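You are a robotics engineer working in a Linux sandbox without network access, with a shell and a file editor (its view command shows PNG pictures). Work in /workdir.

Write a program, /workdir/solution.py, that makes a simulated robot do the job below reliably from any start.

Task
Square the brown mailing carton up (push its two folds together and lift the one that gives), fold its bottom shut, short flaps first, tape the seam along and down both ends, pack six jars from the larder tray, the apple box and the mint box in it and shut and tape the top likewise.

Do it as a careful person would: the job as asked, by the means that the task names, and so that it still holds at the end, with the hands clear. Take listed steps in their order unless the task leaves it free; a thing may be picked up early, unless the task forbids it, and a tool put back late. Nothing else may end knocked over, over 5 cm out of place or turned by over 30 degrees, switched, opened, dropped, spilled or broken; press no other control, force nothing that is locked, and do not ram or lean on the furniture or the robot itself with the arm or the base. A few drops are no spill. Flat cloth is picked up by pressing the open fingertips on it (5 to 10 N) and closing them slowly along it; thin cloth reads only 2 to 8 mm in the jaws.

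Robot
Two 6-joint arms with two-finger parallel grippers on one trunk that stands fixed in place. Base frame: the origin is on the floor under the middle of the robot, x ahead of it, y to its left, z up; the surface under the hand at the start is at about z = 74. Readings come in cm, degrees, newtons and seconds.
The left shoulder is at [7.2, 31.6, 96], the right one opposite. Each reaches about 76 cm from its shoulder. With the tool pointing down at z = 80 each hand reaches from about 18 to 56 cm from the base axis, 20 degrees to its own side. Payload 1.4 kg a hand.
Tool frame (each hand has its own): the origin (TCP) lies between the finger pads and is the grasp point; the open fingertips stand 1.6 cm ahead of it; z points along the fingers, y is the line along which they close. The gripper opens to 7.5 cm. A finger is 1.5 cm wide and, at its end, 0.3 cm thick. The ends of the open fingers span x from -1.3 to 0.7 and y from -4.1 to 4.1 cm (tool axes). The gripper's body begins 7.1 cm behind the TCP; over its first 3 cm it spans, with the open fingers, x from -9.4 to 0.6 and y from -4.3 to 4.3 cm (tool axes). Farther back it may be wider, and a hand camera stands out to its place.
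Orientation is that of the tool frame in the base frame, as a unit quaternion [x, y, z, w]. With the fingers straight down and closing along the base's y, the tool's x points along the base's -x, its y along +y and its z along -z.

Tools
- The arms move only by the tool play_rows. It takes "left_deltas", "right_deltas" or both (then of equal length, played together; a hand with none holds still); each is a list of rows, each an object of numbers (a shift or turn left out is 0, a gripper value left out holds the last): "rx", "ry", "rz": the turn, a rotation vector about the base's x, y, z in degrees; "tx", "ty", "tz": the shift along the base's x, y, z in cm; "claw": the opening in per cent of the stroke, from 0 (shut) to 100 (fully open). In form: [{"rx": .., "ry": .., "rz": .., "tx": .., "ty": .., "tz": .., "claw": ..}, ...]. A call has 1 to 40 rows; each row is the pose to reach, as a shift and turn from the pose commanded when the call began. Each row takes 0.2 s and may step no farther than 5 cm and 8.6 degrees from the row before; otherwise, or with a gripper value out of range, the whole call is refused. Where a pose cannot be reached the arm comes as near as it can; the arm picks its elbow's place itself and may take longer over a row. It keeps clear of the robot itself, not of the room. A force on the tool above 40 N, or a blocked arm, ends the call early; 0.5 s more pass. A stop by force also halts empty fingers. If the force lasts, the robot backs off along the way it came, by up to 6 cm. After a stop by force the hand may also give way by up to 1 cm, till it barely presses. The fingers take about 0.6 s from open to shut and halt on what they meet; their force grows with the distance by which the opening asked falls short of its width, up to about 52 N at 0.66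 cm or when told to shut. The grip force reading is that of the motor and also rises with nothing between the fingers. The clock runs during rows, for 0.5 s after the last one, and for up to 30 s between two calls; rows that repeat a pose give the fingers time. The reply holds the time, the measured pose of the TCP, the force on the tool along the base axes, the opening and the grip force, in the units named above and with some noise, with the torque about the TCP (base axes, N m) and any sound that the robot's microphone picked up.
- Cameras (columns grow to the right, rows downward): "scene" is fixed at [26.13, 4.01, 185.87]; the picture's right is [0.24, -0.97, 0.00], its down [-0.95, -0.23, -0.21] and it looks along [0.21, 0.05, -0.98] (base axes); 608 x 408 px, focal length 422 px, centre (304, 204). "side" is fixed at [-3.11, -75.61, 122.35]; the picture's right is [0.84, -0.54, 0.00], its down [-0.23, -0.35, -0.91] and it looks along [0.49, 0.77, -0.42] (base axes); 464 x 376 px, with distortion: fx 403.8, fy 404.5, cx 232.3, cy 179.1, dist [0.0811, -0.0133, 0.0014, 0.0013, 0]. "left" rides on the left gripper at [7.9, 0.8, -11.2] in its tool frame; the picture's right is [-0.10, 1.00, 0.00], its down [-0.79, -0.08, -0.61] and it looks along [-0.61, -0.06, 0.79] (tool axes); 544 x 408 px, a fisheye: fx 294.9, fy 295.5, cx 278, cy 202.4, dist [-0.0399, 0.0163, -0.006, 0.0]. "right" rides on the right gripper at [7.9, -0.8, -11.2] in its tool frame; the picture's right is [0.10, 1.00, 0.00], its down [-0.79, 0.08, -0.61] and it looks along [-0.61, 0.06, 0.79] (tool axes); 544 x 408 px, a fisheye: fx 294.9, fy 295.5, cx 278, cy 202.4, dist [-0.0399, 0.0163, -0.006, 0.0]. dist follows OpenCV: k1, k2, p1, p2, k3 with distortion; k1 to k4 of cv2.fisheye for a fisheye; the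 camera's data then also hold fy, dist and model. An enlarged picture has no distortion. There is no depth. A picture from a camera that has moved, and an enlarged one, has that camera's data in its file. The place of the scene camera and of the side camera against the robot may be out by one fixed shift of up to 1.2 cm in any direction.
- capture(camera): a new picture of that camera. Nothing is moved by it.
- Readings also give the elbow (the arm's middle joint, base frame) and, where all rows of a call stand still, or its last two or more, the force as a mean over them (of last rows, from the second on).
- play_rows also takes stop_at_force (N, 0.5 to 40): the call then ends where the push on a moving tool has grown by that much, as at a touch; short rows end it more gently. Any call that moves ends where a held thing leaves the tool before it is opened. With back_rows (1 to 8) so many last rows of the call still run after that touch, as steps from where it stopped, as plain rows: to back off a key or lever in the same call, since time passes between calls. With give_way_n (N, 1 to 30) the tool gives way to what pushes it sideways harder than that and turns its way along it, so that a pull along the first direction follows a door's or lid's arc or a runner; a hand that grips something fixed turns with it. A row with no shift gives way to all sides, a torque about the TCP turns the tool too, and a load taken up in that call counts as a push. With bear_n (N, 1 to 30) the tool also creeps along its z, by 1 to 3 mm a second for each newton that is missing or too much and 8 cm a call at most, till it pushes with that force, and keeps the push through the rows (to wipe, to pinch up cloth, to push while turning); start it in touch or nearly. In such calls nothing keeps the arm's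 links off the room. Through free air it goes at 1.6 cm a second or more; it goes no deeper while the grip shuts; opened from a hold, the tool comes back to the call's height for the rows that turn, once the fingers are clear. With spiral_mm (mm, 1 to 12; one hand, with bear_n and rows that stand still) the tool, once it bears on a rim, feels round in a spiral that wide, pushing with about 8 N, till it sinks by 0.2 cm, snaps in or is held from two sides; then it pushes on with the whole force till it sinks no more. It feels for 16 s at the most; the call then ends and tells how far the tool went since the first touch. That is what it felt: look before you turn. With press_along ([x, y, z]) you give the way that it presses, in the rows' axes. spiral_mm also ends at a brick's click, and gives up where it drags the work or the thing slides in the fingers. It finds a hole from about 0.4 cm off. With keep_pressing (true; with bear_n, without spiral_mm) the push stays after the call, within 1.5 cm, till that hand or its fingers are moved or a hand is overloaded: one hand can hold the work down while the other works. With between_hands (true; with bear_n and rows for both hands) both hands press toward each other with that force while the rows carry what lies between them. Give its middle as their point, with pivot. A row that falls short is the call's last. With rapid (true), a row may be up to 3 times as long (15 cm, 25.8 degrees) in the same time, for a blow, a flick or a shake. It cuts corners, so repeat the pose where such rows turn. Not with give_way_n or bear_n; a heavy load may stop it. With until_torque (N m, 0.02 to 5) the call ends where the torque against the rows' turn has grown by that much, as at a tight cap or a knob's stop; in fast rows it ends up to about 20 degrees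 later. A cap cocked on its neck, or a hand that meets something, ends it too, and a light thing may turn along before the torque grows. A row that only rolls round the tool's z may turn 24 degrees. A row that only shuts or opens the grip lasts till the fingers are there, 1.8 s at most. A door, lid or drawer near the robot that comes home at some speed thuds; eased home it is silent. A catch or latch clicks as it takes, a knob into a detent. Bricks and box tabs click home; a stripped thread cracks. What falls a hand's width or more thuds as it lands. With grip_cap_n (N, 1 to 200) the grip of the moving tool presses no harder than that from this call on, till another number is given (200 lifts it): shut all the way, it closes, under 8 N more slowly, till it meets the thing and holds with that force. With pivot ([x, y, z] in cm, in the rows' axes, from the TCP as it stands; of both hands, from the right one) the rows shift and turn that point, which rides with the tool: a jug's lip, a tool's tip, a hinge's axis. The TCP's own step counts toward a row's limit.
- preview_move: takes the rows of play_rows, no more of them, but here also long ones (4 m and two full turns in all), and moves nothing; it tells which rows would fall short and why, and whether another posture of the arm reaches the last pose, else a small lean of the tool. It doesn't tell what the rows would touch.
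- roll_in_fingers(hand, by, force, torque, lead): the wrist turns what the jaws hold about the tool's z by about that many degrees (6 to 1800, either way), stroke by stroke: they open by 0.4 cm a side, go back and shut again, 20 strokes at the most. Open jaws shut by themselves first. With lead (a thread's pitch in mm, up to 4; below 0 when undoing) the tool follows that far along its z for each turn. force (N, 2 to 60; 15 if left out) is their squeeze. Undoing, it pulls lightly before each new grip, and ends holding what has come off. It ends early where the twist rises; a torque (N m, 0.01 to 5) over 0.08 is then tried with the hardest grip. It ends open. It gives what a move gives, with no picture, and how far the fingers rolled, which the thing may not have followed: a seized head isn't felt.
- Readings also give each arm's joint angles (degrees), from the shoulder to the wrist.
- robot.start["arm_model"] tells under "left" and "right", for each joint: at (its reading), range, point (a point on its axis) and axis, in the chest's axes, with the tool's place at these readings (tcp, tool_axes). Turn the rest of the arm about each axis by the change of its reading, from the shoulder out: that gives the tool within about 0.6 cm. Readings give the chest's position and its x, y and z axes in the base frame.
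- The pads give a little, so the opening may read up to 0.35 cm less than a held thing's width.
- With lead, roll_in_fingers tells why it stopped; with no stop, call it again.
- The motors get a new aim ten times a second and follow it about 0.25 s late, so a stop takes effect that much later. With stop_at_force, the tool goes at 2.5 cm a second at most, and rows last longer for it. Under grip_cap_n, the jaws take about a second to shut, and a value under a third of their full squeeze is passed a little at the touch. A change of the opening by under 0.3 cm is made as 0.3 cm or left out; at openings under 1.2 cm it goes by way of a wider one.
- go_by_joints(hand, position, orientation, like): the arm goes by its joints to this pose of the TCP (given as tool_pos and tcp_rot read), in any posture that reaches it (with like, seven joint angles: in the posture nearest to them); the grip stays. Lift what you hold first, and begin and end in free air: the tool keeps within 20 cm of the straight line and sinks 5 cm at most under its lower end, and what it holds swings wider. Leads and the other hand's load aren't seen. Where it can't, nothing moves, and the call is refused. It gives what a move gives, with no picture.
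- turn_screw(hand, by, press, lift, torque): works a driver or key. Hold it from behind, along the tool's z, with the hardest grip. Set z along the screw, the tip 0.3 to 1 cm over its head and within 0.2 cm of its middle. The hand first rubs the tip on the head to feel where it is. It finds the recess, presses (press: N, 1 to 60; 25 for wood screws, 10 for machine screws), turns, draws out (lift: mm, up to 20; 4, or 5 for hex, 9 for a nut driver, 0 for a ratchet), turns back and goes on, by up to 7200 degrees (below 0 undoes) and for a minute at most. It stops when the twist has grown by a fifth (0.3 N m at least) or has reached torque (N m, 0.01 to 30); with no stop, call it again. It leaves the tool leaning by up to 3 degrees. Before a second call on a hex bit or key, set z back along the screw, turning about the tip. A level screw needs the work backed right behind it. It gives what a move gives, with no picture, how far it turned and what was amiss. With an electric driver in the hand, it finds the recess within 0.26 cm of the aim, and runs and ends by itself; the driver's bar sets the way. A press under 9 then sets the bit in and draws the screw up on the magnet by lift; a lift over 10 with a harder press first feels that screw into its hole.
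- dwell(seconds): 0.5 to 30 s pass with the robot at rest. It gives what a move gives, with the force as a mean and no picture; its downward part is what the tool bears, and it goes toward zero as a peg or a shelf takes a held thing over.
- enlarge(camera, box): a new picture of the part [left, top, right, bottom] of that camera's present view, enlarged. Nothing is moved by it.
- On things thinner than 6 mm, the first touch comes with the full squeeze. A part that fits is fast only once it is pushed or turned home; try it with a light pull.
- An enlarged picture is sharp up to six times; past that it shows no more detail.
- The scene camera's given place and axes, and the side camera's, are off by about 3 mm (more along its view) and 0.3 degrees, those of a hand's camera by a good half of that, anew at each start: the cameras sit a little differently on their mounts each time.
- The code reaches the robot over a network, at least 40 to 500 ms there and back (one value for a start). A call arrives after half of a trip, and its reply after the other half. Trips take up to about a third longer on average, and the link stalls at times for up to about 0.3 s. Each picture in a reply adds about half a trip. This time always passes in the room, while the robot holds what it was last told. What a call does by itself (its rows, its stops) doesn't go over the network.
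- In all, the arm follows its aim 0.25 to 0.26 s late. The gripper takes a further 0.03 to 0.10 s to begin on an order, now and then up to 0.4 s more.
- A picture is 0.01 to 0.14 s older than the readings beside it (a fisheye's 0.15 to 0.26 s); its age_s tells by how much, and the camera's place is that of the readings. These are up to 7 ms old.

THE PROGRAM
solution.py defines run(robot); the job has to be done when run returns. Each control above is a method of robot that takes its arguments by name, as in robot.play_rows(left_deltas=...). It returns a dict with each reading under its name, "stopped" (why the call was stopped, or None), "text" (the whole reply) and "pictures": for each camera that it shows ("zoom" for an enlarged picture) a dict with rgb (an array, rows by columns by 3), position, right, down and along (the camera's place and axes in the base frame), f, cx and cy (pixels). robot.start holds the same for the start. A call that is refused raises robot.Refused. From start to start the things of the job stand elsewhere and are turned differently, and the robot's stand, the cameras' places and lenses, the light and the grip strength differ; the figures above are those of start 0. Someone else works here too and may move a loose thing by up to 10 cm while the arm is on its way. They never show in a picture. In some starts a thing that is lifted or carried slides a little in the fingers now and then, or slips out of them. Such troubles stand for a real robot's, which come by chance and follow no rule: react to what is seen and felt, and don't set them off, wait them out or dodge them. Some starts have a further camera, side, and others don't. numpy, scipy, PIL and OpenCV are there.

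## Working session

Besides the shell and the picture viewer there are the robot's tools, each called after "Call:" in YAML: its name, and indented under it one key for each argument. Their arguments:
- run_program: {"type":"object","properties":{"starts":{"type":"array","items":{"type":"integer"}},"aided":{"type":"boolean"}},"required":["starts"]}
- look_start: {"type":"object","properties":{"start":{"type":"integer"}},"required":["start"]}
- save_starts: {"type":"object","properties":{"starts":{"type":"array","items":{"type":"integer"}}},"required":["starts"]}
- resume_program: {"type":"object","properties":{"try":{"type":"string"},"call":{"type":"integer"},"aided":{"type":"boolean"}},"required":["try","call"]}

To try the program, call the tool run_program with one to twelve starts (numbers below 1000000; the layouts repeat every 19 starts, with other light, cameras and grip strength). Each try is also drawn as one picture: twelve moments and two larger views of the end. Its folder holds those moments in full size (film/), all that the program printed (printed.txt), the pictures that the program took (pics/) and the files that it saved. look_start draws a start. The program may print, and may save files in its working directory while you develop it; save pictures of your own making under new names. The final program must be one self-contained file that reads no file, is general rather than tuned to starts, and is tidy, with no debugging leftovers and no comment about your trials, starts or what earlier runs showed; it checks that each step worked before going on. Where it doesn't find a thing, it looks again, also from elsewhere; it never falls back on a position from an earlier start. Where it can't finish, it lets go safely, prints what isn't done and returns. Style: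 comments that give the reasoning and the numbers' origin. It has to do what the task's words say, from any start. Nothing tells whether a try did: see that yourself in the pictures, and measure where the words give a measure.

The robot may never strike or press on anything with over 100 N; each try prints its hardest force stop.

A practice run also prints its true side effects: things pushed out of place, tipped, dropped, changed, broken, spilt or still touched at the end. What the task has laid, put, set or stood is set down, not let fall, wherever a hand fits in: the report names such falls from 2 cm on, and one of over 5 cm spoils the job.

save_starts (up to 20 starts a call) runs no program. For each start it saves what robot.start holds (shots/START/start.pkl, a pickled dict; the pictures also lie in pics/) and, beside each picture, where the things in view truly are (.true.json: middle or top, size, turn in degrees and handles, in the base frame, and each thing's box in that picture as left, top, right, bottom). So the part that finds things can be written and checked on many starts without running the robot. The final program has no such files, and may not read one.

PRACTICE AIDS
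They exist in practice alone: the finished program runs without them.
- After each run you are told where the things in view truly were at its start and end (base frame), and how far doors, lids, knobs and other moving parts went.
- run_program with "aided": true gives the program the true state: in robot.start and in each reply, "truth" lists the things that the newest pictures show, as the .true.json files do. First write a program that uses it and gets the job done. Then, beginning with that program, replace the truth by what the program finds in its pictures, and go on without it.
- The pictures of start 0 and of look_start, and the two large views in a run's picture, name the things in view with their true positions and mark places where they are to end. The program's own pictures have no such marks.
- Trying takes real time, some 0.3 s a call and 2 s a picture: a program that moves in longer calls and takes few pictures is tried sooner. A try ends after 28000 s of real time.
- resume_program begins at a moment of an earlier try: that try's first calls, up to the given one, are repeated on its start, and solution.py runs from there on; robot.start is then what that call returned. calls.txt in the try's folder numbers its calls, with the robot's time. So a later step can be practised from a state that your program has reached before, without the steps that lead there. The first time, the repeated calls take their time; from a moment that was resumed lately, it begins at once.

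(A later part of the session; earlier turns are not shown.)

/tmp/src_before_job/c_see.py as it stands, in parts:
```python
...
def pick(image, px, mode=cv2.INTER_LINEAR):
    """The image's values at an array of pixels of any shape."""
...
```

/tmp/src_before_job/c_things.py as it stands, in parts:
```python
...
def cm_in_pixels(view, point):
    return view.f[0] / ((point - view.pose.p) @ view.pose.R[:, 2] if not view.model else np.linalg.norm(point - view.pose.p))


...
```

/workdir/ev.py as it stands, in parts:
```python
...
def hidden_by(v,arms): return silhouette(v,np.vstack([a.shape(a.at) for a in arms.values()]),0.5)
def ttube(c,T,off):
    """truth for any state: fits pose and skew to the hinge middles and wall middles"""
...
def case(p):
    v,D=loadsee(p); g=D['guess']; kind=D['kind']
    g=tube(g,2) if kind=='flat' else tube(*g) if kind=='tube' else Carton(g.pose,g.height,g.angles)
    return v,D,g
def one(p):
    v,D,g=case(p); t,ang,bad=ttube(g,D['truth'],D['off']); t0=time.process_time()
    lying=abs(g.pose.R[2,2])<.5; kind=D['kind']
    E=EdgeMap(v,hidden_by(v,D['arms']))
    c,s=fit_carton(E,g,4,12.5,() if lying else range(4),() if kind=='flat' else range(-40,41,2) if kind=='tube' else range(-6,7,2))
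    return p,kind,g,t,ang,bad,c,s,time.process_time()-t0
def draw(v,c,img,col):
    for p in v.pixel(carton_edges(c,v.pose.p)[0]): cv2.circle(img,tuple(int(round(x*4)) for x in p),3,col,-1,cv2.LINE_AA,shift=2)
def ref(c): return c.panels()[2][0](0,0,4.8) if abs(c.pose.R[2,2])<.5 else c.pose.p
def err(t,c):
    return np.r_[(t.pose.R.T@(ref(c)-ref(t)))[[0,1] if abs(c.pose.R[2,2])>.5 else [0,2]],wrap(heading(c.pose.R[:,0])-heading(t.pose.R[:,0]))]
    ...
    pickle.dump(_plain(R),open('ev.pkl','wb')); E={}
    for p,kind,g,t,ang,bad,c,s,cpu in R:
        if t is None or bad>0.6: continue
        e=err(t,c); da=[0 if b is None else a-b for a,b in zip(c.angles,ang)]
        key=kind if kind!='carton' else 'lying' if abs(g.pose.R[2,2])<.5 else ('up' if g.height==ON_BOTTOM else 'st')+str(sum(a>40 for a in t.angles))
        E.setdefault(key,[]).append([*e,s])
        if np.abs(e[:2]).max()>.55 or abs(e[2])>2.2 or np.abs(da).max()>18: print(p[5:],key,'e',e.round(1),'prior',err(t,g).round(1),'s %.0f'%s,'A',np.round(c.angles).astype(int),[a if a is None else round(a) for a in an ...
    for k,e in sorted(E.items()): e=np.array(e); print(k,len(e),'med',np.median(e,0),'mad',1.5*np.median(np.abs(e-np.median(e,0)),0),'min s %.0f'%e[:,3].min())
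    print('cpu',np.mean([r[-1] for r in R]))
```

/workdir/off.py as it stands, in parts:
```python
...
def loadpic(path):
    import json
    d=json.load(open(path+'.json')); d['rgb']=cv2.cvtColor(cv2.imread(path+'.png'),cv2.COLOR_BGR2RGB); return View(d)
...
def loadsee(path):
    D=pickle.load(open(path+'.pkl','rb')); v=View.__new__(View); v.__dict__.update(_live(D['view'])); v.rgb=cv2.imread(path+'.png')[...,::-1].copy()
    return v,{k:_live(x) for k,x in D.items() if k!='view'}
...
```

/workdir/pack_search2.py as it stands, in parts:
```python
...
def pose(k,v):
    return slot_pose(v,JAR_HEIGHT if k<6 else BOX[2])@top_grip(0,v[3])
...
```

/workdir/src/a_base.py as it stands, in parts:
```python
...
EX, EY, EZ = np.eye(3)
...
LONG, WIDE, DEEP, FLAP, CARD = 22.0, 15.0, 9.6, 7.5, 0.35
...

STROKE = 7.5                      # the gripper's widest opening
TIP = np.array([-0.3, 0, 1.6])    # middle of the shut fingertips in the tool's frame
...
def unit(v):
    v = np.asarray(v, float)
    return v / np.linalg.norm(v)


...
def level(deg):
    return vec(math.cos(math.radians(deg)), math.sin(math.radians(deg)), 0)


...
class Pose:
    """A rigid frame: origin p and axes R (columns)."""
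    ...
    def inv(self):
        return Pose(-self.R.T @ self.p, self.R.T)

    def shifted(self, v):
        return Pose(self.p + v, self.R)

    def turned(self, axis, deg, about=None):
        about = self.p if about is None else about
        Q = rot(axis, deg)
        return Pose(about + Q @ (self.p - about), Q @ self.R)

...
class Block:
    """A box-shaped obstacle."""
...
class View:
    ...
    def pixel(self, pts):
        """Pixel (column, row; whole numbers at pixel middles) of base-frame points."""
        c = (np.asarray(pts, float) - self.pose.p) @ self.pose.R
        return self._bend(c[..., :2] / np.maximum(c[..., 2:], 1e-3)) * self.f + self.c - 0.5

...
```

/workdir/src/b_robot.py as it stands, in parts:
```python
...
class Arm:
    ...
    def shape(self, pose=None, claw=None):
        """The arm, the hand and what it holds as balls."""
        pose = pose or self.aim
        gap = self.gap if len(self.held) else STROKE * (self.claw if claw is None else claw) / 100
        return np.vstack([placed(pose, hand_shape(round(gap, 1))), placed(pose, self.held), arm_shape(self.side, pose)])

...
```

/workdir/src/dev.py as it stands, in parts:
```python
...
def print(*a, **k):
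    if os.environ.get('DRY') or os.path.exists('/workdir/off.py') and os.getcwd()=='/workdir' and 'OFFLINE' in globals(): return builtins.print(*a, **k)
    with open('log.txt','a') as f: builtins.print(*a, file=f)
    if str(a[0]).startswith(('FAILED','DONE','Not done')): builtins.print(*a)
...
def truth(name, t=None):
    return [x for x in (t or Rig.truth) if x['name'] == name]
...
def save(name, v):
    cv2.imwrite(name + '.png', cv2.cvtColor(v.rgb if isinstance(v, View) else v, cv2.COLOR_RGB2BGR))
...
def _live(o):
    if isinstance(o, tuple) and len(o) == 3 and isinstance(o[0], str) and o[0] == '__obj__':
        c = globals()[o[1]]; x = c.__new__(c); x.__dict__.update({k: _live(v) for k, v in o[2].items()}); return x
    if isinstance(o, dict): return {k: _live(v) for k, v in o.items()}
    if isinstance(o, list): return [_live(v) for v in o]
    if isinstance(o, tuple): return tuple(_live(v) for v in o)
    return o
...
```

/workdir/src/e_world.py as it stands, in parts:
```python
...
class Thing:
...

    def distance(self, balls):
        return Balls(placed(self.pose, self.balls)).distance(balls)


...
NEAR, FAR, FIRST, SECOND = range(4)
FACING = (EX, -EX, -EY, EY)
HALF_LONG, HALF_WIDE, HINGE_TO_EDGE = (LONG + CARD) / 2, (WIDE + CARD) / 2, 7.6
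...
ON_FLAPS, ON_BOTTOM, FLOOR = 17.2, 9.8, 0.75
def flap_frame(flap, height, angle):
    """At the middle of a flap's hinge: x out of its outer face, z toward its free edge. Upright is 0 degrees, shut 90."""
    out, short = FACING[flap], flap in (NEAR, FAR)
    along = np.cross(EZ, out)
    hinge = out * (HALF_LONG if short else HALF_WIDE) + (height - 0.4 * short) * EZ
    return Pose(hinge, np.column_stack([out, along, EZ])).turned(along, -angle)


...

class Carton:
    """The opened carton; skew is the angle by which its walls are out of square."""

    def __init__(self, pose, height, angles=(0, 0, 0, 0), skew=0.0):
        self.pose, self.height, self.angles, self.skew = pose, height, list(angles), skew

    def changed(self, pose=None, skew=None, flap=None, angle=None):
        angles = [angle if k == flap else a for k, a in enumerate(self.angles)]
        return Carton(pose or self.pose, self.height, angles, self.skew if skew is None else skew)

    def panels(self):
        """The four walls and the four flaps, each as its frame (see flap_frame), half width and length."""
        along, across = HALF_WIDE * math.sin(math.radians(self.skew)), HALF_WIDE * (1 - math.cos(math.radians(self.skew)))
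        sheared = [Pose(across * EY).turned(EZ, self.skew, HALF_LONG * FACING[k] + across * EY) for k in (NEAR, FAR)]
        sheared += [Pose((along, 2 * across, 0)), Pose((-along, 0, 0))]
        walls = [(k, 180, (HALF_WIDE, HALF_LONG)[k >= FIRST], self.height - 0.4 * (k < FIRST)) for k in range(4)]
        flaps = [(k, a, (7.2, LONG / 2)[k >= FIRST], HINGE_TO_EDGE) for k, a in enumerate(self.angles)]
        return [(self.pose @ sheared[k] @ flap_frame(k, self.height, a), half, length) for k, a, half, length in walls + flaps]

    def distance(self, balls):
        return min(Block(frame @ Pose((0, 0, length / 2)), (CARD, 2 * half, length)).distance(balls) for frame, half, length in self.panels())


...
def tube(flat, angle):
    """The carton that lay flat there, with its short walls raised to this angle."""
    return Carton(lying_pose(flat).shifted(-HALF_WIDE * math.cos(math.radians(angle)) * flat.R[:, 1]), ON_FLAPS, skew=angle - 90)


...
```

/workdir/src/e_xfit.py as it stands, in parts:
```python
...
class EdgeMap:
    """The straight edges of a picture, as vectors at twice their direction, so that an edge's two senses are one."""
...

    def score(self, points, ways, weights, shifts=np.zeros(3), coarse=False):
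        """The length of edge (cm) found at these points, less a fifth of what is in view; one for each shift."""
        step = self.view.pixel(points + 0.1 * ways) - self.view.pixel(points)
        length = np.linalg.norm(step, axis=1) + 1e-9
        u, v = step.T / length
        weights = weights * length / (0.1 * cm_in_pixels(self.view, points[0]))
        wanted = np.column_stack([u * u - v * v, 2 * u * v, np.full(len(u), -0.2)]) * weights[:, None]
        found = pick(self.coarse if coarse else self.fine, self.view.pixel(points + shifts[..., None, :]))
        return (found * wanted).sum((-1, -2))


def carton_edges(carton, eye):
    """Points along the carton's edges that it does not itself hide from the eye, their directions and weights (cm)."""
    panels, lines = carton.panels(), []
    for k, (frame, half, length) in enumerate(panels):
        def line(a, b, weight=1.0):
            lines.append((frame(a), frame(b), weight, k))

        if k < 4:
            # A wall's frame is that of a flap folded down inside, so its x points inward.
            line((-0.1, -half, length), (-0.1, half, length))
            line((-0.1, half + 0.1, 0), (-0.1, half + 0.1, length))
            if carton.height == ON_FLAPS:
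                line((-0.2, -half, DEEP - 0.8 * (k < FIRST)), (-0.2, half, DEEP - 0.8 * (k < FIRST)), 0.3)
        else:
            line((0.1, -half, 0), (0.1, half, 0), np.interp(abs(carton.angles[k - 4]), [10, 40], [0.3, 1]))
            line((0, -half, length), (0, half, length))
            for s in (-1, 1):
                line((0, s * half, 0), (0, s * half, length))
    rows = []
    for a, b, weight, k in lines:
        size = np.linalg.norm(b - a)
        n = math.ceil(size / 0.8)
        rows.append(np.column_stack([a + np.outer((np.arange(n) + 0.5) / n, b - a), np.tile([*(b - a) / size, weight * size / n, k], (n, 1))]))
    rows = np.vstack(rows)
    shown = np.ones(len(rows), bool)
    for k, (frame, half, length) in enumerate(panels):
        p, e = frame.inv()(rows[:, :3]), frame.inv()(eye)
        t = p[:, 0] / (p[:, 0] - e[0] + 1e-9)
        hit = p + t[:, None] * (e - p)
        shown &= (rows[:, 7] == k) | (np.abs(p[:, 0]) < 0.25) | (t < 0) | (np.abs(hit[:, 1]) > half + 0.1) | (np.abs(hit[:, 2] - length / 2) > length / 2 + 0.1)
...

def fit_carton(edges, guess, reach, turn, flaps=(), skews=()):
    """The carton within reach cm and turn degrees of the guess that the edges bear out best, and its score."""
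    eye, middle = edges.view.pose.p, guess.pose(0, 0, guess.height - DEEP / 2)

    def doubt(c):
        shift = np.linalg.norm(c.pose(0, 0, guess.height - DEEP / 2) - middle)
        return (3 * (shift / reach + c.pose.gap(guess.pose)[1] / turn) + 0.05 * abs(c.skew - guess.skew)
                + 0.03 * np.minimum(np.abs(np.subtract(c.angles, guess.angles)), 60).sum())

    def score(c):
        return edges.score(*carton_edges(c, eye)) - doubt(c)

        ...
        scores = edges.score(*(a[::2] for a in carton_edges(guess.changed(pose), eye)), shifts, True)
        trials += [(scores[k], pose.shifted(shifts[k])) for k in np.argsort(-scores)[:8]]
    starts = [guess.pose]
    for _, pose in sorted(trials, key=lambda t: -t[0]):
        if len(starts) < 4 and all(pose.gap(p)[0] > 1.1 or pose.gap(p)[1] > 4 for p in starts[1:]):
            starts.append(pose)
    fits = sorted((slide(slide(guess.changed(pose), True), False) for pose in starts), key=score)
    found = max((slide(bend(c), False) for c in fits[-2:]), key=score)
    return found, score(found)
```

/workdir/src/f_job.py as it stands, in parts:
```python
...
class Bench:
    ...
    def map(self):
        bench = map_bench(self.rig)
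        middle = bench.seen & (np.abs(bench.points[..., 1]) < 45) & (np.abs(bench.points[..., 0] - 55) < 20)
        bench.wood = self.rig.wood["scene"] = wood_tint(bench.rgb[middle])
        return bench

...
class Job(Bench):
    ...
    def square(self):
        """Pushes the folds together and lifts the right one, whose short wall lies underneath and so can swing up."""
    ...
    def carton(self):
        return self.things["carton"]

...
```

View /workdir/v.png

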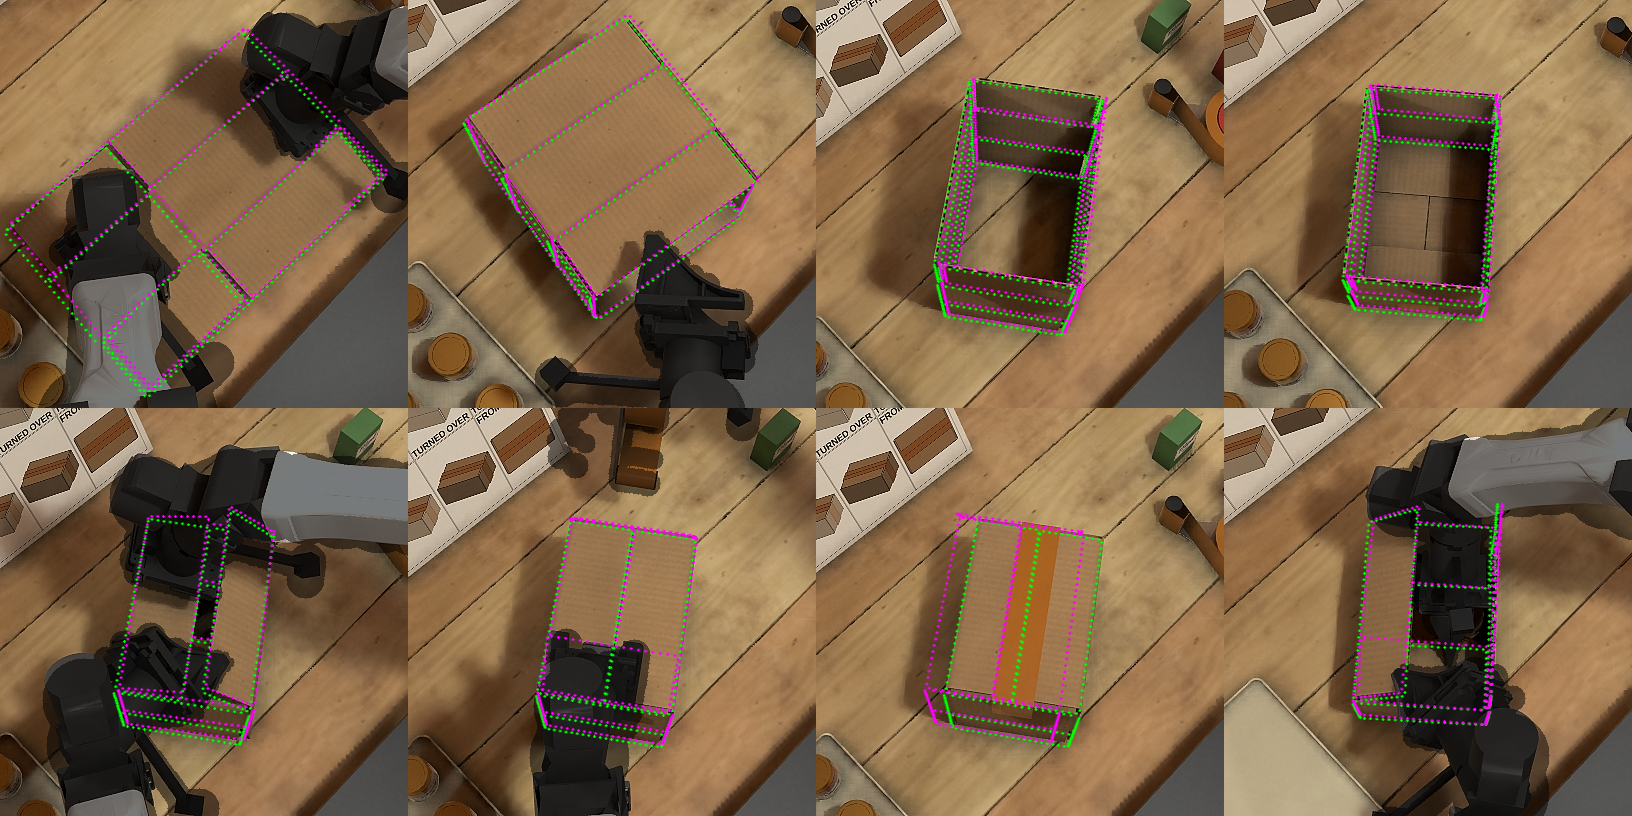

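```bash
cd /workdir && python3 - <<'EOF'
s=open('src/e_world.py').read()
a=s.index('class Carton:'); b=s.index('    def distance(self, balls):\n        return min(Block(frame')
s=s[:a]+'''class Carton:
    """The opened carton; skew is the angle by which its walls are out of square."""

    def __init__(self, pose, height, angles=(0, 0, 0, 0), skew=0.0, taped=False):
        self.pose, self.height, self.angles, self.skew, self.taped = pose, height, list(angles), skew, taped

    def changed(self, pose=None, skew=None, flap=None, angle=None):
        angles = [angle if k == flap else a for k, a in enumerate(self.angles)]
        return Carton(pose or self.pose, self.height, angles, self.skew if skew is None else skew, self.taped)

    def panels(self):
        """The four walls and the four flaps, each as its frame (see flap_frame), half width and length."""
        sin, cos = level(self.skew)[1::-1]
        along, across = WIDE / 2 * sin, WIDE / 2 * (1 - cos)
        sheared = [Pose(across * EY).turned(EZ, self.skew, LONG / 2 * FACING[k] + across * EY) for k in (NEAR, FAR)]
        sheared += [Pose((along, 2 * across, 0)), Pose((-along, 0, 0))]
        walls = [(k, 180, ((WIDE, LONG)[k >= FIRST] + CARD * cos) / 2, self.height - 0.4 * (k < FIRST)) for k in range(4)]
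        flaps = [(k, a, (7.2, LONG / 2)[k >= FIRST], HINGE_TO_EDGE) for k, a in enumerate(self.angles)]
        return [(self.pose @ sheared[k] @ flap_frame(k, self.height, a), half, length) for k, a, half, length in walls + flaps]

'''+s[b:]
s=s.replace("shifted(-HALF_WIDE * math.cos(math.radians(angle)) * flat.R[:, 1])","shifted(-WIDE / 2 * math.cos(math.radians(angle)) * flat.R[:, 1])")
open('src/e_world.py','w').write(s)
s=open('src/e_xfit.py').read()
a=s.index('    def score(self, points'); b=s.index('def fit_carton')
s=s[:a]+'''    def score(self, points, ways, weights, shifts=np.zeros(3), coarse=False):
        """The length of edge (cm) found at these points, less a fifth of what is in view; one for each shift."""
        step = self.view.pixel(points + 0.1 * ways) - self.view.pixel(points)
        u, v = step.T / (np.linalg.norm(step, axis=1) + 1e-9)
        wanted = np.column_stack([u * u - v * v, 2 * u * v, np.full(len(u), -0.2)]) * weights[:, None]
        found = pick(self.coarse if coarse else self.fine, self.view.pixel(points + shifts[..., None, :]))
        return (found * wanted).sum((-1, -2))


def carton_lines(carton, panels):
    """The carton's edges as (start, end, plainness, panel); an unbent crease hardly shows."""
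    for k, (frame, half, length) in enumerate(panels):
        if k < 4:
            # A wall's frame is that of a flap folded down inside, so its x points inward.
            across = [(-0.1, length, 1.0)] + [(-0.2, DEEP - 0.8 * (k < FIRST), 0.3)] * (carton.height == ON_FLAPS)
        else:
            across = [(0.1, 0, np.interp(abs(carton.angles[k - 4]), [10, 40], [0.3, 1]))]
            across += [(0, length - TAPE_WIDTH / 2, 0.4) if carton.taped and k - 4 >= FIRST else (0, length, 1.0)]
        for x, z, weight in across:
            yield frame(x, -half, z), frame(x, half, z), weight, k
        for y in (-half, half):
            yield frame(0, y, 0), frame(0, y, length), 1.0, k


def carton_edges(carton, eye):
    """Points along the edges that the carton does not itself hide from the eye, their directions and weights (cm as seen)."""
    panels, rows = carton.panels(), []
    for a, b, weight, k in carton_lines(carton, panels):
        size = np.linalg.norm(np.cross(b - a, unit(a + b - 2 * eye)))
        n = math.ceil(size / 0.8)
        rows.append(np.column_stack([a + np.outer((np.arange(n) + 0.5) / n, b - a), np.tile([*unit(b - a), weight * size / n, k], (n, 1))]))
    rows = np.vstack(rows)
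    for k, (frame, half, length) in enumerate(panels):
        p, e = frame.inv()(rows[:, :3]), frame.inv()(eye)
        t = p[:, 0] / (p[:, 0] - e[0] + 1e-9)
        hit = np.abs(p + t[:, None] * (e - p) - (0, 0, length / 2))
        rows = rows[(rows[:, 7] == k) | (np.abs(p[:, 0]) < 0.22) | (t < 0) | (hit[:, 1] > half + 0.1) | (hit[:, 2] > length / 2 + 0.1)]
    points, ways, weights = rows[:, :3], rows[:, 3:6], rows[:, 6]

    # Edges that fall together in the picture share one edge's worth.
    sight = points - eye
    sight /= np.linalg.norm(sight, axis=1, keepdims=True)
    normal = np.cross(sight, ways)
    normal /= np.linalg.norm(normal, axis=1, keepdims=True) + 1e-9
    seen = sight * np.linalg.norm(points.mean(0) - eye)
    i, j = spatial.cKDTree(seen).query_pairs(1.0, output_type="ndarray").T
    apart = seen[i] - seen[j]
    aside = (apart * normal[i]).sum(1)
    along = np.sqrt(np.maximum((apart ** 2).sum(1) - aside ** 2, 0))
    alike = np.maximum(1 - along / 0.8, 0) * np.exp(-(aside / 0.45) ** 2) * (normal[i] * normal[j]).sum(1) ** 8
    crowd = weights + np.bincount(i, alike * weights[j], len(rows)) + np.bincount(j, alike * weights[i], len(rows))
    return points, ways, weights / np.maximum(crowd / 0.8, 1)


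'''+s[b:]
open('src/e_xfit.py','w').write(s)
s=open('src/a_base.py').read()
s=s.replace("STROKE = 7.5 ","TAPE_WIDTH = 4.8\nSTROKE = 7.5 ")
open('src/a_base.py','w').write(s)
s=open('ev.py').read()
s=s.replace('''    return v,D,g
''','''    run,n=p.split('/')[1],int(p.split('/see')[1][:3]); L=open(glob.glob('runs/%s/log.txt'%run)[0] if os.path.exists('runs/%s/log.txt'%run) else 'runs/%s/printed.txt'%run).read()
    import re
    snaps=[int(m[1]) for m in re.finditer(r'\\[(\\d+)\\] \\| heard: .*snap',L)]
    g.taped=kind=='carton' and min(g.angles)>80 and any(0<n-k<28 for k in snaps)
    e=[np.array(m[1].split(','),float) for m in re.finditer(r"search jar \\d \\w+ .*'err', array\\(\\[(.*?)\\]",L)]
    if len(e)>2: D['off']=D['off']+np.median(e,0)*(1,1,0)
    return v,D,g
def free_flaps(g):
    a=g.angles
    if abs(g.pose.R[2,2])<.5 or g.taped: return ()
    return (2,3) if a[3]>30 else (2,) if a[2]>30 else () if max(a[:2])>90 else (0,1)
''').replace("() if lying else range(4)","free_flaps(g)")
s=s.replace("da=[0 if b is None else a-b for a,b in zip(c.angles,ang)]","da=[0 if b is None or k not in free_flaps(g) else a-b for k,(a,b) in enumerate(zip(c.angles,ang))]")
open('ev.py','w').write(s)
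EOF
export OMP_NUM_THREADS=1 OPENBLAS_NUM_THREADS=1; time python3 ev.py '059_start4[46]/see*'
```

```text
059_start44/see147_carton st4 e [-0.2  0.3 -0.4] prior [ 0.1 -1.  -0.4] s 33 A [90 90 60 88] [90, None, 90, 90] sk 0.0 -1
059_start46/see058_flat flat e [-0.7 -0.5  0.4] prior [ 0.2 -0.3  0.3] s 26 A [0 0 0 0] [0, 0, 0, 0] sk -88 -88
059_start46/see065_flat flat e [-0.6 -0.5  0.2] prior [0.3 0.5 0. ] s 24 A [0 0 0 0] [0, 0, 0, 0] sk -88 -88
059_start46/see186_carton st4 e [-0.6 -0.2 -0.1] prior [ 0.  -0.3 -0.2] s 39 A [90 90 90 90] [90, None, 90, 90] sk 0.0 0
059_start46/see188_carton st4 e [-0.6 -0.2 -0. ] prior [ 0.  -0.3 -0. ] s 39 A [90 90 90 90] [90, 90, None, None] sk 0.0 0
059_start46/see210_carton up0 e [-0.6  0.   0.2] prior [-0.1  0.2 -0.1] s 16 A [1 0 0 1] [1, 0, None, 1] sk 0.0 0
059_start46/see321_carton up0 e [-0.6 -0.6 -0.4] prior [-0.  -0.3  0.1] s 16 A [-1  0 -1  1] [-1, 0, None, None] sk 0.0 0
059_start46/see338_carton up0 e [-0.5 -0.6 -0.1] prior [-0.  -0.3  0.1] s 15 A [-1  4 -1  1] [-1, 0, None, None] sk 0.0 0
flat 4 med [-0.23 -0.47  0.26 25.27] mad [0.62 0.04 0.18 4.07] min s 19
lying 7 med [-0.28  0.06  0.15 27.4 ] mad [0.12 0.15 0.16 5.06] min s 17
st0 4 med [-0.32  0.11 -0.17 18.69] mad [0.25 0.04 0.47 1.3 ] min s 17
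st1 4 med [-0.25  0.19 -0.14 20.  ] mad [0.4  0.11 0.43 7.37] min s 13
st2 4 med [-0.14 -0.05 -0.49 23.5 ] mad [0.22 0.48 0.42 5.06] min s 15
st3 6 med [-0.22  0.05 -0.24 21.2 ] mad [0.09 0.19 0.62 4.33] min s 7
st4 10 med [-0.3  -0.06 -0.06 34.22] mad [0.37 0.16 0.07 5.95] min s 16
tube 4 med [-0.28 -0.16  0.01 29.  ] mad [0.11 0.37 0.18 8.39] min s 20
up0 20 med [-0.13  0.15 -0.08 17.45] mad [0.47 0.17 0.21 2.34] min s 9
up1 4 med [-0.24  0.1   0.21 22.67] mad [0.33 0.23 0.17 5.35] min s 12
up2 4 med [-0.13  0.11  0.28 17.53] mad [0.18 0.16 0.14 5.51] min s 11
up3 6 med [-0.19  0.02  0.05 19.04] mad [0.06 0.12 0.14 7.3 ] min s 8
up4 6 med [-0.11 -0.03 -0.14 30.99] mad [0.21 0.1  0.17 7.56] min s 14
cpu 0.7006920595180723
real	0m31.136s
user	0m59.383s
sys	0m0.775s
```

```bash
cd /workdir && cat > k.py <<'EOF'
exec(open('/workdir/ev.py').read().split("if __name__")[0])
R={r[0]:r for r in _live(pickle.load(open('ev.pkl','rb')))}; outs=[]
for w in ('46/see058','46/see210'):
    p,kind,g,t,ang,bad,c,s,cpu=next(r for k,r in R.items() if w in k); v,D,_=case(p); print(v.pose.p,D['off'],loadsee(p)[1]['off'])
    v.rgb=cv2.resize(v.rgb,None,fx=2.4,fy=2.4,interpolation=cv2.INTER_CUBIC); v.f=v.f*2.4; v.c=v.c*2.4; img=v.rgb.copy()
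    draw(v,t,img,(0,255,0)); draw(v,c,img,(255,0,255)); outs.append(img[:,200:1250] if not outs else img[100:,450:1100])
    if len(outs)==2: outs[1]=np.pad(outs[1],((0,100),(0,0),(0,0)))
save('v.png',np.hstack(outs))
EOF
python3 k.py; grep "search jar" runs/059_start46/log.txt | cut -c1-120 | head -8
```

```text
[ 19.56  17.52 180.35] [-0.14  0.23  0.  ] [0.09 0.39 0.  ]
[ 19.56  17.52 180.35] [-0.14  0.23  0.  ] [0.09 0.39 0.  ]
[213] 415s search jar 0 fisheye ('moved', array([-0.29,  0.18])) ('err', array([-0.21, -0.16,  0.  ]), -90.0)
[230] 443s search jar 3 fisheye ('moved', array([-0.33,  0.26])) ('err', array([-0.24, -0.04,  0.  ]), -81.0)
[247] 471s search jar 2 fisheye ('moved', array([-0.29,  0.27])) ('err', array([-0.26, -0.09,  0.  ]), 81.0)
[264] 501s search jar 1 fisheye ('moved', array([-0.36,  0.03])) ('err', array([-0.33, -0.3 ,  0.  ]), -81.0)
[281] 528s search jar 4 fisheye ('moved', array([0.04, 0.1 ])) ('err', array([ 0.05, -0.26,  0.  ]), 81.0)
[298] 559s search jar 5 fisheye ('moved', array([0.14, 0.21])) ('err', array([ 0.2 , -0.16,  0.  ]), -90.0)
```

View /workdir/v.png

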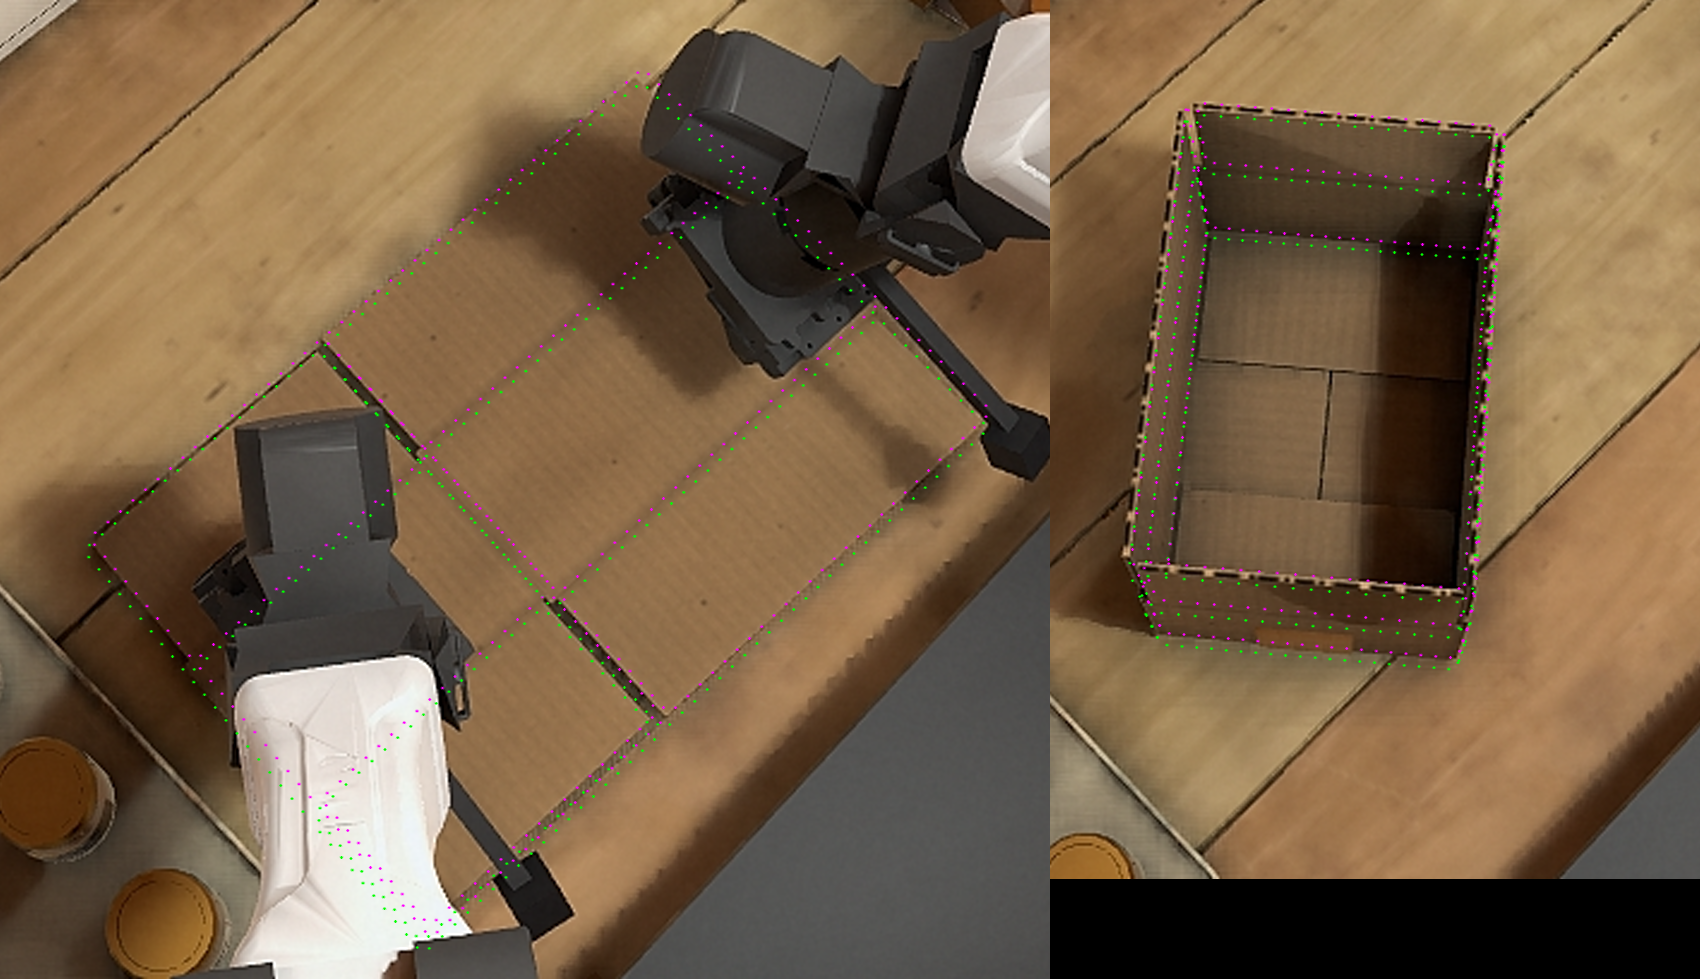

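```bash
cd /workdir && python3 - <<'EOF'
s=open('ev.py').read()
s=s.replace('''    for p,kind,g,t,ang,bad,c,s,cpu in R:
        if t is None or bad>0.6: continue
''','''    offs={}
    for p,kind,g,t,ang,bad,c,s,cpu in R:
        if t is not None and bad<.6: offs.setdefault(p.split('/')[1],[]).append(ref(c)-ref(t))
    for p,kind,g,t,ang,bad,c,s,cpu in R:
        if t is None or bad>0.6: continue
        t.pose=t.pose.shifted(np.median(offs[p.split('/')[1]],0)*(1,1,0))
''').replace("for k,e in sorted(E.items()): e=np.array(e); print(k,len(e),'med',np.median(e,0),'mad',1.5*np.median(np.abs(e-np.median(e,0)),0),'min s %.0f'%e[:,3].min())","for k,e in sorted(E.items()): e=np.array(e); print(k,len(e),'med',np.median(e,0)[:3],'mad',1.5*np.median(np.abs(e-np.median(e,0)),0)[:3],'s',np.percentile(e[:,3],[0,10,50]).round())")
s=s.replace("print(p[5:],key,","print(p[5:].replace('start','').split('_')[0]+'_'+p[5:].replace('start','').split('_')[1],key,")
open('ev.py','w').write(s)
EOF
export OMP_NUM_THREADS=1 OPENBLAS_NUM_THREADS=1; time python3 ev.py '05[89]*/see*'
```

```text
058_2/see174 st4 e [0.4 0.  0.2] prior [ 0.1 -0.7  0.3] s 35 A [90 90 80 72] [90, None, 90, 90] sk 0.0 0
058_2/see176 st4 e [ 0.3 -0.   0.1] prior [ 0.1 -0.   0.2] s 35 A [90 90 84 72] [90, None, 90, 90] sk 0.0 0
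058_24/see110 st0 e [ 0.1 -0.3 -0.1] prior [ 0.1 -0.5 -0.1] s 26 A [ 0 52  0  0] [None, 0, None, 0] sk -2 -2
058_24/see123 st2 e [ 0.2  0.2 -2.3] prior [ 1.7 -0.3 -1.1] s 33 A [56 56 -1  0] [56, 59, -1, 0] sk 0.0 -2
059_41/see442 up2 e [0.2 0.  1.3] prior [ 0.2 -0.4  1.4] s 19 A [108  83  -2   1] [58, None, -2, 1] sk 0.0 2
059_41/see446 up2 e [ 0.4 -0.1  2.4] prior [ 0.2 -0.4  1.5] s 13 A [95 95 -2  1] [101, None, None, 1] sk 0.0 2
059_42/see115 st1 e [-0.   0.3  0.5] prior [ 0.1 -0.3  0.3] s 14 A [108  59   0   0] [0, None, 0, 0] sk 0.0 1
059_43/see119 st1 e [-0.1  0.  -0.2] prior [ 0.3 -0.2 -0.5] s 15 A [ 0 40  0  0] [0, 60, 0, 0] sk 0.0 -1
059_43/see141 st3 e [-0.   0.3 -3. ] prior [ 0.2  0.2 -0.7] s 7 A [90 90 68  0] [90, 90, 90, 0] sk 0.0 -1
059_44/see147 st4 e [-0.2  0.1 -0.4] prior [ 0.1 -1.2 -0.4] s 33 A [90 90 60 88] [90, None, 90, 90] sk 0.0 -1
059_51/see112 st0 e [ 0.  -0.3  0.3] prior [-0.1 -0.1  0.2] s 29 A [ 0 24  0  0] [None, 0, None, 0] sk 0.0 0
059_51/see368 up2 e [0.2 0.  1.1] prior [ 0.9 -0.3 -0.2] s 24 A [104  55  -1   1] [50, 55, -1, 1] sk 0.0 1
059_52/see139 st3 e [-0.1 -0.1 -0.4] prior [ 0.1  0.4 -0.7] s 10 A [90 90 68  0] [90, 90, 90, 0] sk 0.0 -1
059_52/see378 up2 e [0.1 0.1 0.4] prior [ 0.5 -0.2  0.8] s 35 A [96 52 -1 -1] [48, 55, -1, -1] sk 0.0 1
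059_57/see166 st4 e [-0.1 -0.1  0. ] prior [ 0.1 -0.8  0.2] s 35 A [90 90 52 88] [90, None, 90, 90] sk 0.0 0
059_57/see385 up1 e [-0.   0.1  0.1] prior [ 0.1 -0.1  0.1] s 24 A [68 52 -1  1] [-1, None, -1, 1] sk 0.0 0
059_58/see147 st4 e [-0.2  0.8 -1.5] prior [-0.1  1.1 -0.8] s 8 A [90 90 68 56] [90, 90, 90, 41] sk 0.0 -1
flat 49 med [ 0.17 -0.04  0.32] mad [0.23 0.05 0.3 ] s [17. 19. 24.]
lying 38 med [-0.11  0.03  0.05] mad [0.15 0.05 0.2 ] s [17. 26. 32.]
st0 30 med [-0.01 -0.18 -0.06] mad [0.16 0.17 0.42] s [ 9. 10. 21.]
st1 30 med [-0.08 -0.03 -0.28] mad [0.06 0.12 0.5 ] s [ 9. 13. 21.]
st2 30 med [ 0.04 -0.01 -0.07] mad [0.07 0.2  0.52] s [12. 15. 21.]
st3 49 med [-0.   -0.07 -0.1 ] mad [0.17 0.1  0.47] s [ 7. 12. 20.]
st4 57 med [-0.04 -0.03 -0.02] mad [0.15 0.05 0.24] s [ 8. 18. 35.]
tube 30 med [-0.06  0.02 -0.11] mad [0.16 0.06 0.34] s [19. 20. 28.]
up0 74 med [0.04 0.07 0.02] mad [0.16 0.07 0.29] s [ 9. 14. 21.]
up1 20 med [-0.    0.05  0.11] mad [0.06 0.05 0.36] s [ 8. 13. 20.]
up2 14 med [0.09 0.06 0.36] mad [0.11 0.03 0.68] s [11. 14. 21.]
up3 21 med [-0.15 -0.1   0.06] mad [0.07 0.06 0.46] s [ 8. 12. 22.]
up4 30 med [ 0.07 -0.08 -0.11] mad [0.15 0.03 0.3 ] s [14. 19. 32.]
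cpu 0.6071102984282828
real	2m37.678s
user	5m6.256s
sys	0m4.280s
```

```bash
cd /workdir && python3 - <<'EOF'
s=open('src/e_xfit.py').read()
s=s.replace("+ 0.03 * np.minimum","+ 0.08 * np.minimum")
s=s.replace('''    return found, score(found)
''','''    points, ways, weights = carton_edges(found, eye)
    in_view = weights @ pick(edges.fine, edges.view.pixel(points))[:, 2]
    return found, edges.score(points, ways, weights) / (in_view + 5)
''')
open('src/e_xfit.py','w').write(s)
EOF
cat > k.py <<'EOF'
exec(open('/workdir/ev.py').read().split("if __name__")[0])
def two(p):
    v,D,g=case(p); t,ang,bad=ttube(g,D['truth'],D['off'])
    if t is None or bad>.6: return None
    rng=np.random.default_rng(int(p.split('/see')[1][:3])); E=EdgeMap(v,hidden_by(v,D['arms']))
    if D['kind']=='carton': g.angles=t.angles
    c,q=fit_carton(E,g,4,12.5); m=g.pose(0,0,g.height-4.8)
    h=g.changed(g.pose.turned(EZ,rng.uniform(-20,20),m).shifted(rng.uniform(5.5,10)*level(rng.uniform(0,360))))
    c2,q2=fit_carton(E,h,4,12.5); t0=time.process_time(); c3,q3=fit_carton(E,h,12,25); cpu=time.process_time()-t0
    lying=abs(g.pose.R[2,2])<.5
    key=D['kind'] if D['kind']!='carton' else 'lying' if lying else ('up' if g.height==ON_BOTTOM else 'st')+str(sum(a>40 for a in t.angles))
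    return p,key,q,q2,np.abs(err(c,c2)[:2]).max(),q3,np.abs(err(c,c3)[:2]).max(),cpu
files=sorted(f[:-4] for f in glob.glob('runs/059*/see*.pkl'))[::2]
with Pool(2) as P: R=[r for r in P.map(two,files,4) if r]
for key in sorted({r[1] for r in R}):
    a=np.array([r[2:] for r in R if r[1]==key])
    print(key,len(a),'right',np.percentile(a[:,0],[0,10,50]),'wrong',np.percentile(a[a[:,2]>1,1],[50,90,100]),'wide fails',(a[:,4]>1).sum(),a[a[:,4]>1][:,[0,3]].ravel(),'cpu %.1f'%a[:,5].mean())
EOF
export OMP_NUM_THREADS=1 OPENBLAS_NUM_THREADS=1; time python3 k.py
```

```text
flat 16 right [0.12 0.13 0.18] wrong [0.02 0.08 0.1 ] wide fails 0 [] cpu 0.9
lying 17 right [0.17 0.19 0.26] wrong [0.01 0.08 0.09] wide fails 0 [] cpu 0.8
st0 10 right [0.05 0.1  0.15] wrong [-0.02  0.01  0.03] wide fails 0 [] cpu 1.1
st1 10 right [0.12 0.15 0.17] wrong [-0.02  0.05  0.05] wide fails 0 [] cpu 1.0
st2 10 right [0.15 0.16 0.22] wrong [0.   0.07 0.15] wide fails 0 [] cpu 1.0
st3 13 right [0.11 0.13 0.19] wrong [-0.02  0.08  0.14] wide fails 0 [] cpu 0.9
st4 24 right [0.13 0.2  0.25] wrong [0.1  0.15 0.17] wide fails 0 [] cpu 0.8
tube 10 right [0.19 0.2  0.24] wrong [0.02 0.06 0.13] wide fails 0 [] cpu 0.8
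up0 37 right [0.04 0.09 0.12] wrong [-0.03  0.02  0.07] wide fails 0 [] cpu 0.9
up1 10 right [0.14 0.15 0.21] wrong [-0.    0.06  0.08] wide fails 0 [] cpu 0.8
up2 7 right [0.14 0.16 0.21] wrong [0.08 0.12 0.12] wide fails 0 [] cpu 0.8
up3 8 right [0.13 0.19 0.24] wrong [-0.01  0.1   0.15] wide fails 0 [] cpu 0.7
up4 17 right [0.16 0.21 0.28] wrong [0.07 0.17 0.3 ] wide fails 0 [] cpu 0.7
real	2m34.187s
user	4m59.046s
sys	0m3.297s
```

```bash
cd /workdir
cat > k.py <<'EOF'
exec(open('/workdir/off.py').read())
outs=[]
for run,lo,names in (('059_start43',307,('jar',)),('059_start41',378,('apple box',))):
    fs=[f for f in sorted(glob.glob(f'runs/{run}/see*.pkl')) if int(f.split('/see')[1][:3])>lo]
    for f in fs[:40]:
        v,D=loadsee(f[:-4]); T=[t for t in D['truth'] if t['name'] in names and t.get('tilt',0)>40]
        if T:
            px=v.pixel(np.array(T[0]['centre'])).astype(int)
            if 50<px[0]<558 and 50<px[1]<358:
                print(f,T[0]); outs.append(cv2.resize(v.rgb[px[1]-50:px[1]+50,px[0]-50:px[0]+50],None,fx=4,fy=4,interpolation=cv2.INTER_CUBIC)); break
print(len(outs))
for run in ('059_start43','059_start41'): print(os.listdir(f'runs/{run}/film'), open(f'runs/{run}/printed.txt').read()[-600:])
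if outs: save('v.png',np.hstack(outs))
EOF
python3 k.py; ls runs/059_start43 | grep -v "see\|find\|held\|ck_"; ls runs/059_start43/pics | head -3; ls runs/059_start43/pics | wc -l
```

```text
0
['02_50s.png', '06_178s.png', '11_570s.png', '08_287s.png', '09_385s.png', '10_480s.png', '05_136s.png', '00_0s.png', '01_27s.png', '07_232s.png', '03_82s.png', '04_109s.png'] FAILED pack the jar 3 does not go into the carton

['11_1133s.png', '08_687s.png', '10_997s.png', '05_256s.png', '04_171s.png', '01_34s.png', '00_0s.png', '03_123s.png', '09_807s.png', '02_86s.png', '06_399s.png', '07_553s.png'] DONE up to return_gun

calls.txt
film
film.png
log.txt
pics
printed.txt
s00__scene.png
s01__side.png
solution.py
states.pkl
000_left.json
000_left.png
000_right.json
184
```

```bash
cd /workdir && cat > k.py <<'EOF'
exec(open('/workdir/off.py').read())
outs=[]
def crop(v,p,h=9,size=400):
    px=v.pixel(np.array(p)); r=h*cm_in_pixels(v,np.array(p)); M=np.array([[size/2/r,0,size/2-px[0]*size/2/r],[0,size/2/r,size/2-px[1]*size/2/r]])
    return cv2.warpAffine(v.rgb,M,(size,size),flags=cv2.INTER_CUBIC)
for run,p,ks in (('059_start43',(64.6,24.2,76.5),None),('059_start41',(58.1,-30.7,75.7),None)):
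    fs=sorted(glob.glob(f'runs/{run}/pics/*.json'))[::-1]; n=0
    for f in fs[:40]:
        if 'true' in f: continue
        v=loadpic(f[:-5]); px=v.pixel(np.array(p))
        if 40<px[0]<v.rgb.shape[1]-40 and 40<px[1]<v.rgb.shape[0]-40 and (np.array(p)-v.pose.p)@v.pose.R[:,2]>0 and (n==0 or v.model or abs(v.pose.p[2]-122)<15):
            print(f,v.model); outs.append(crop(v,p)); n+=1
            if n==2: break
v,D=loadsee('runs/059_start44/see206_carton'); outs.append(crop(v,[t['centre'] for t in D['truth'] if t['name']=='jar'][0] if truth('jar',D['truth']) else (52,22,78)))
save('v.png',np.hstack(outs))
for run,lo,hi in (('059_start43',303,310),('059_start41',374,380),('059_start42',149,155),('059_start58',155,159)):
    print(run); print(*[l[:110] for l in open(f'runs/{run}/calls.txt') if l.split() and l.split()[0].strip(':.').isdigit() and lo<=int(l.split()[0].strip(':.'))<=hi],sep='')
EOF
python3 k.py
```

```text
runs/059_start43/pics/375_zoom.json None
runs/059_start43/pics/341_left.json fisheye
runs/059_start41/pics/608_zoom.json None
runs/059_start41/pics/601_right.json fisheye
059_start43
303 531.4 s play_rows
304 532.9 s play_rows
305 533.0 s enlarge
306 534.5 s play_rows
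307 534.6 s capture
308 538.2 s play_rows
309 541.7 s play_rows
310 542.5 s play_rows

059_start41
374 760.6 s play_rows
375 762.3 s play_rows
376 762.7 s enlarge
377 766.1 s play_rows
378 766.5 s capture
379 769.7 s play_rows
380 774.6 s play_rows

059_start42
149 276.4 s play_rows
150 278.1 s play_rows
151 280.1 s play_rows
152 285.8 s play_rows
153 286.0 s enlarge
154 286.2 s capture
155 287.4 s play_rows

059_start58
155 326.9 s play_rows
156 328.6 s play_rows
157 331.7 s play_rows
158 333.6 s play_rows
159 335.7 s play_rows
```

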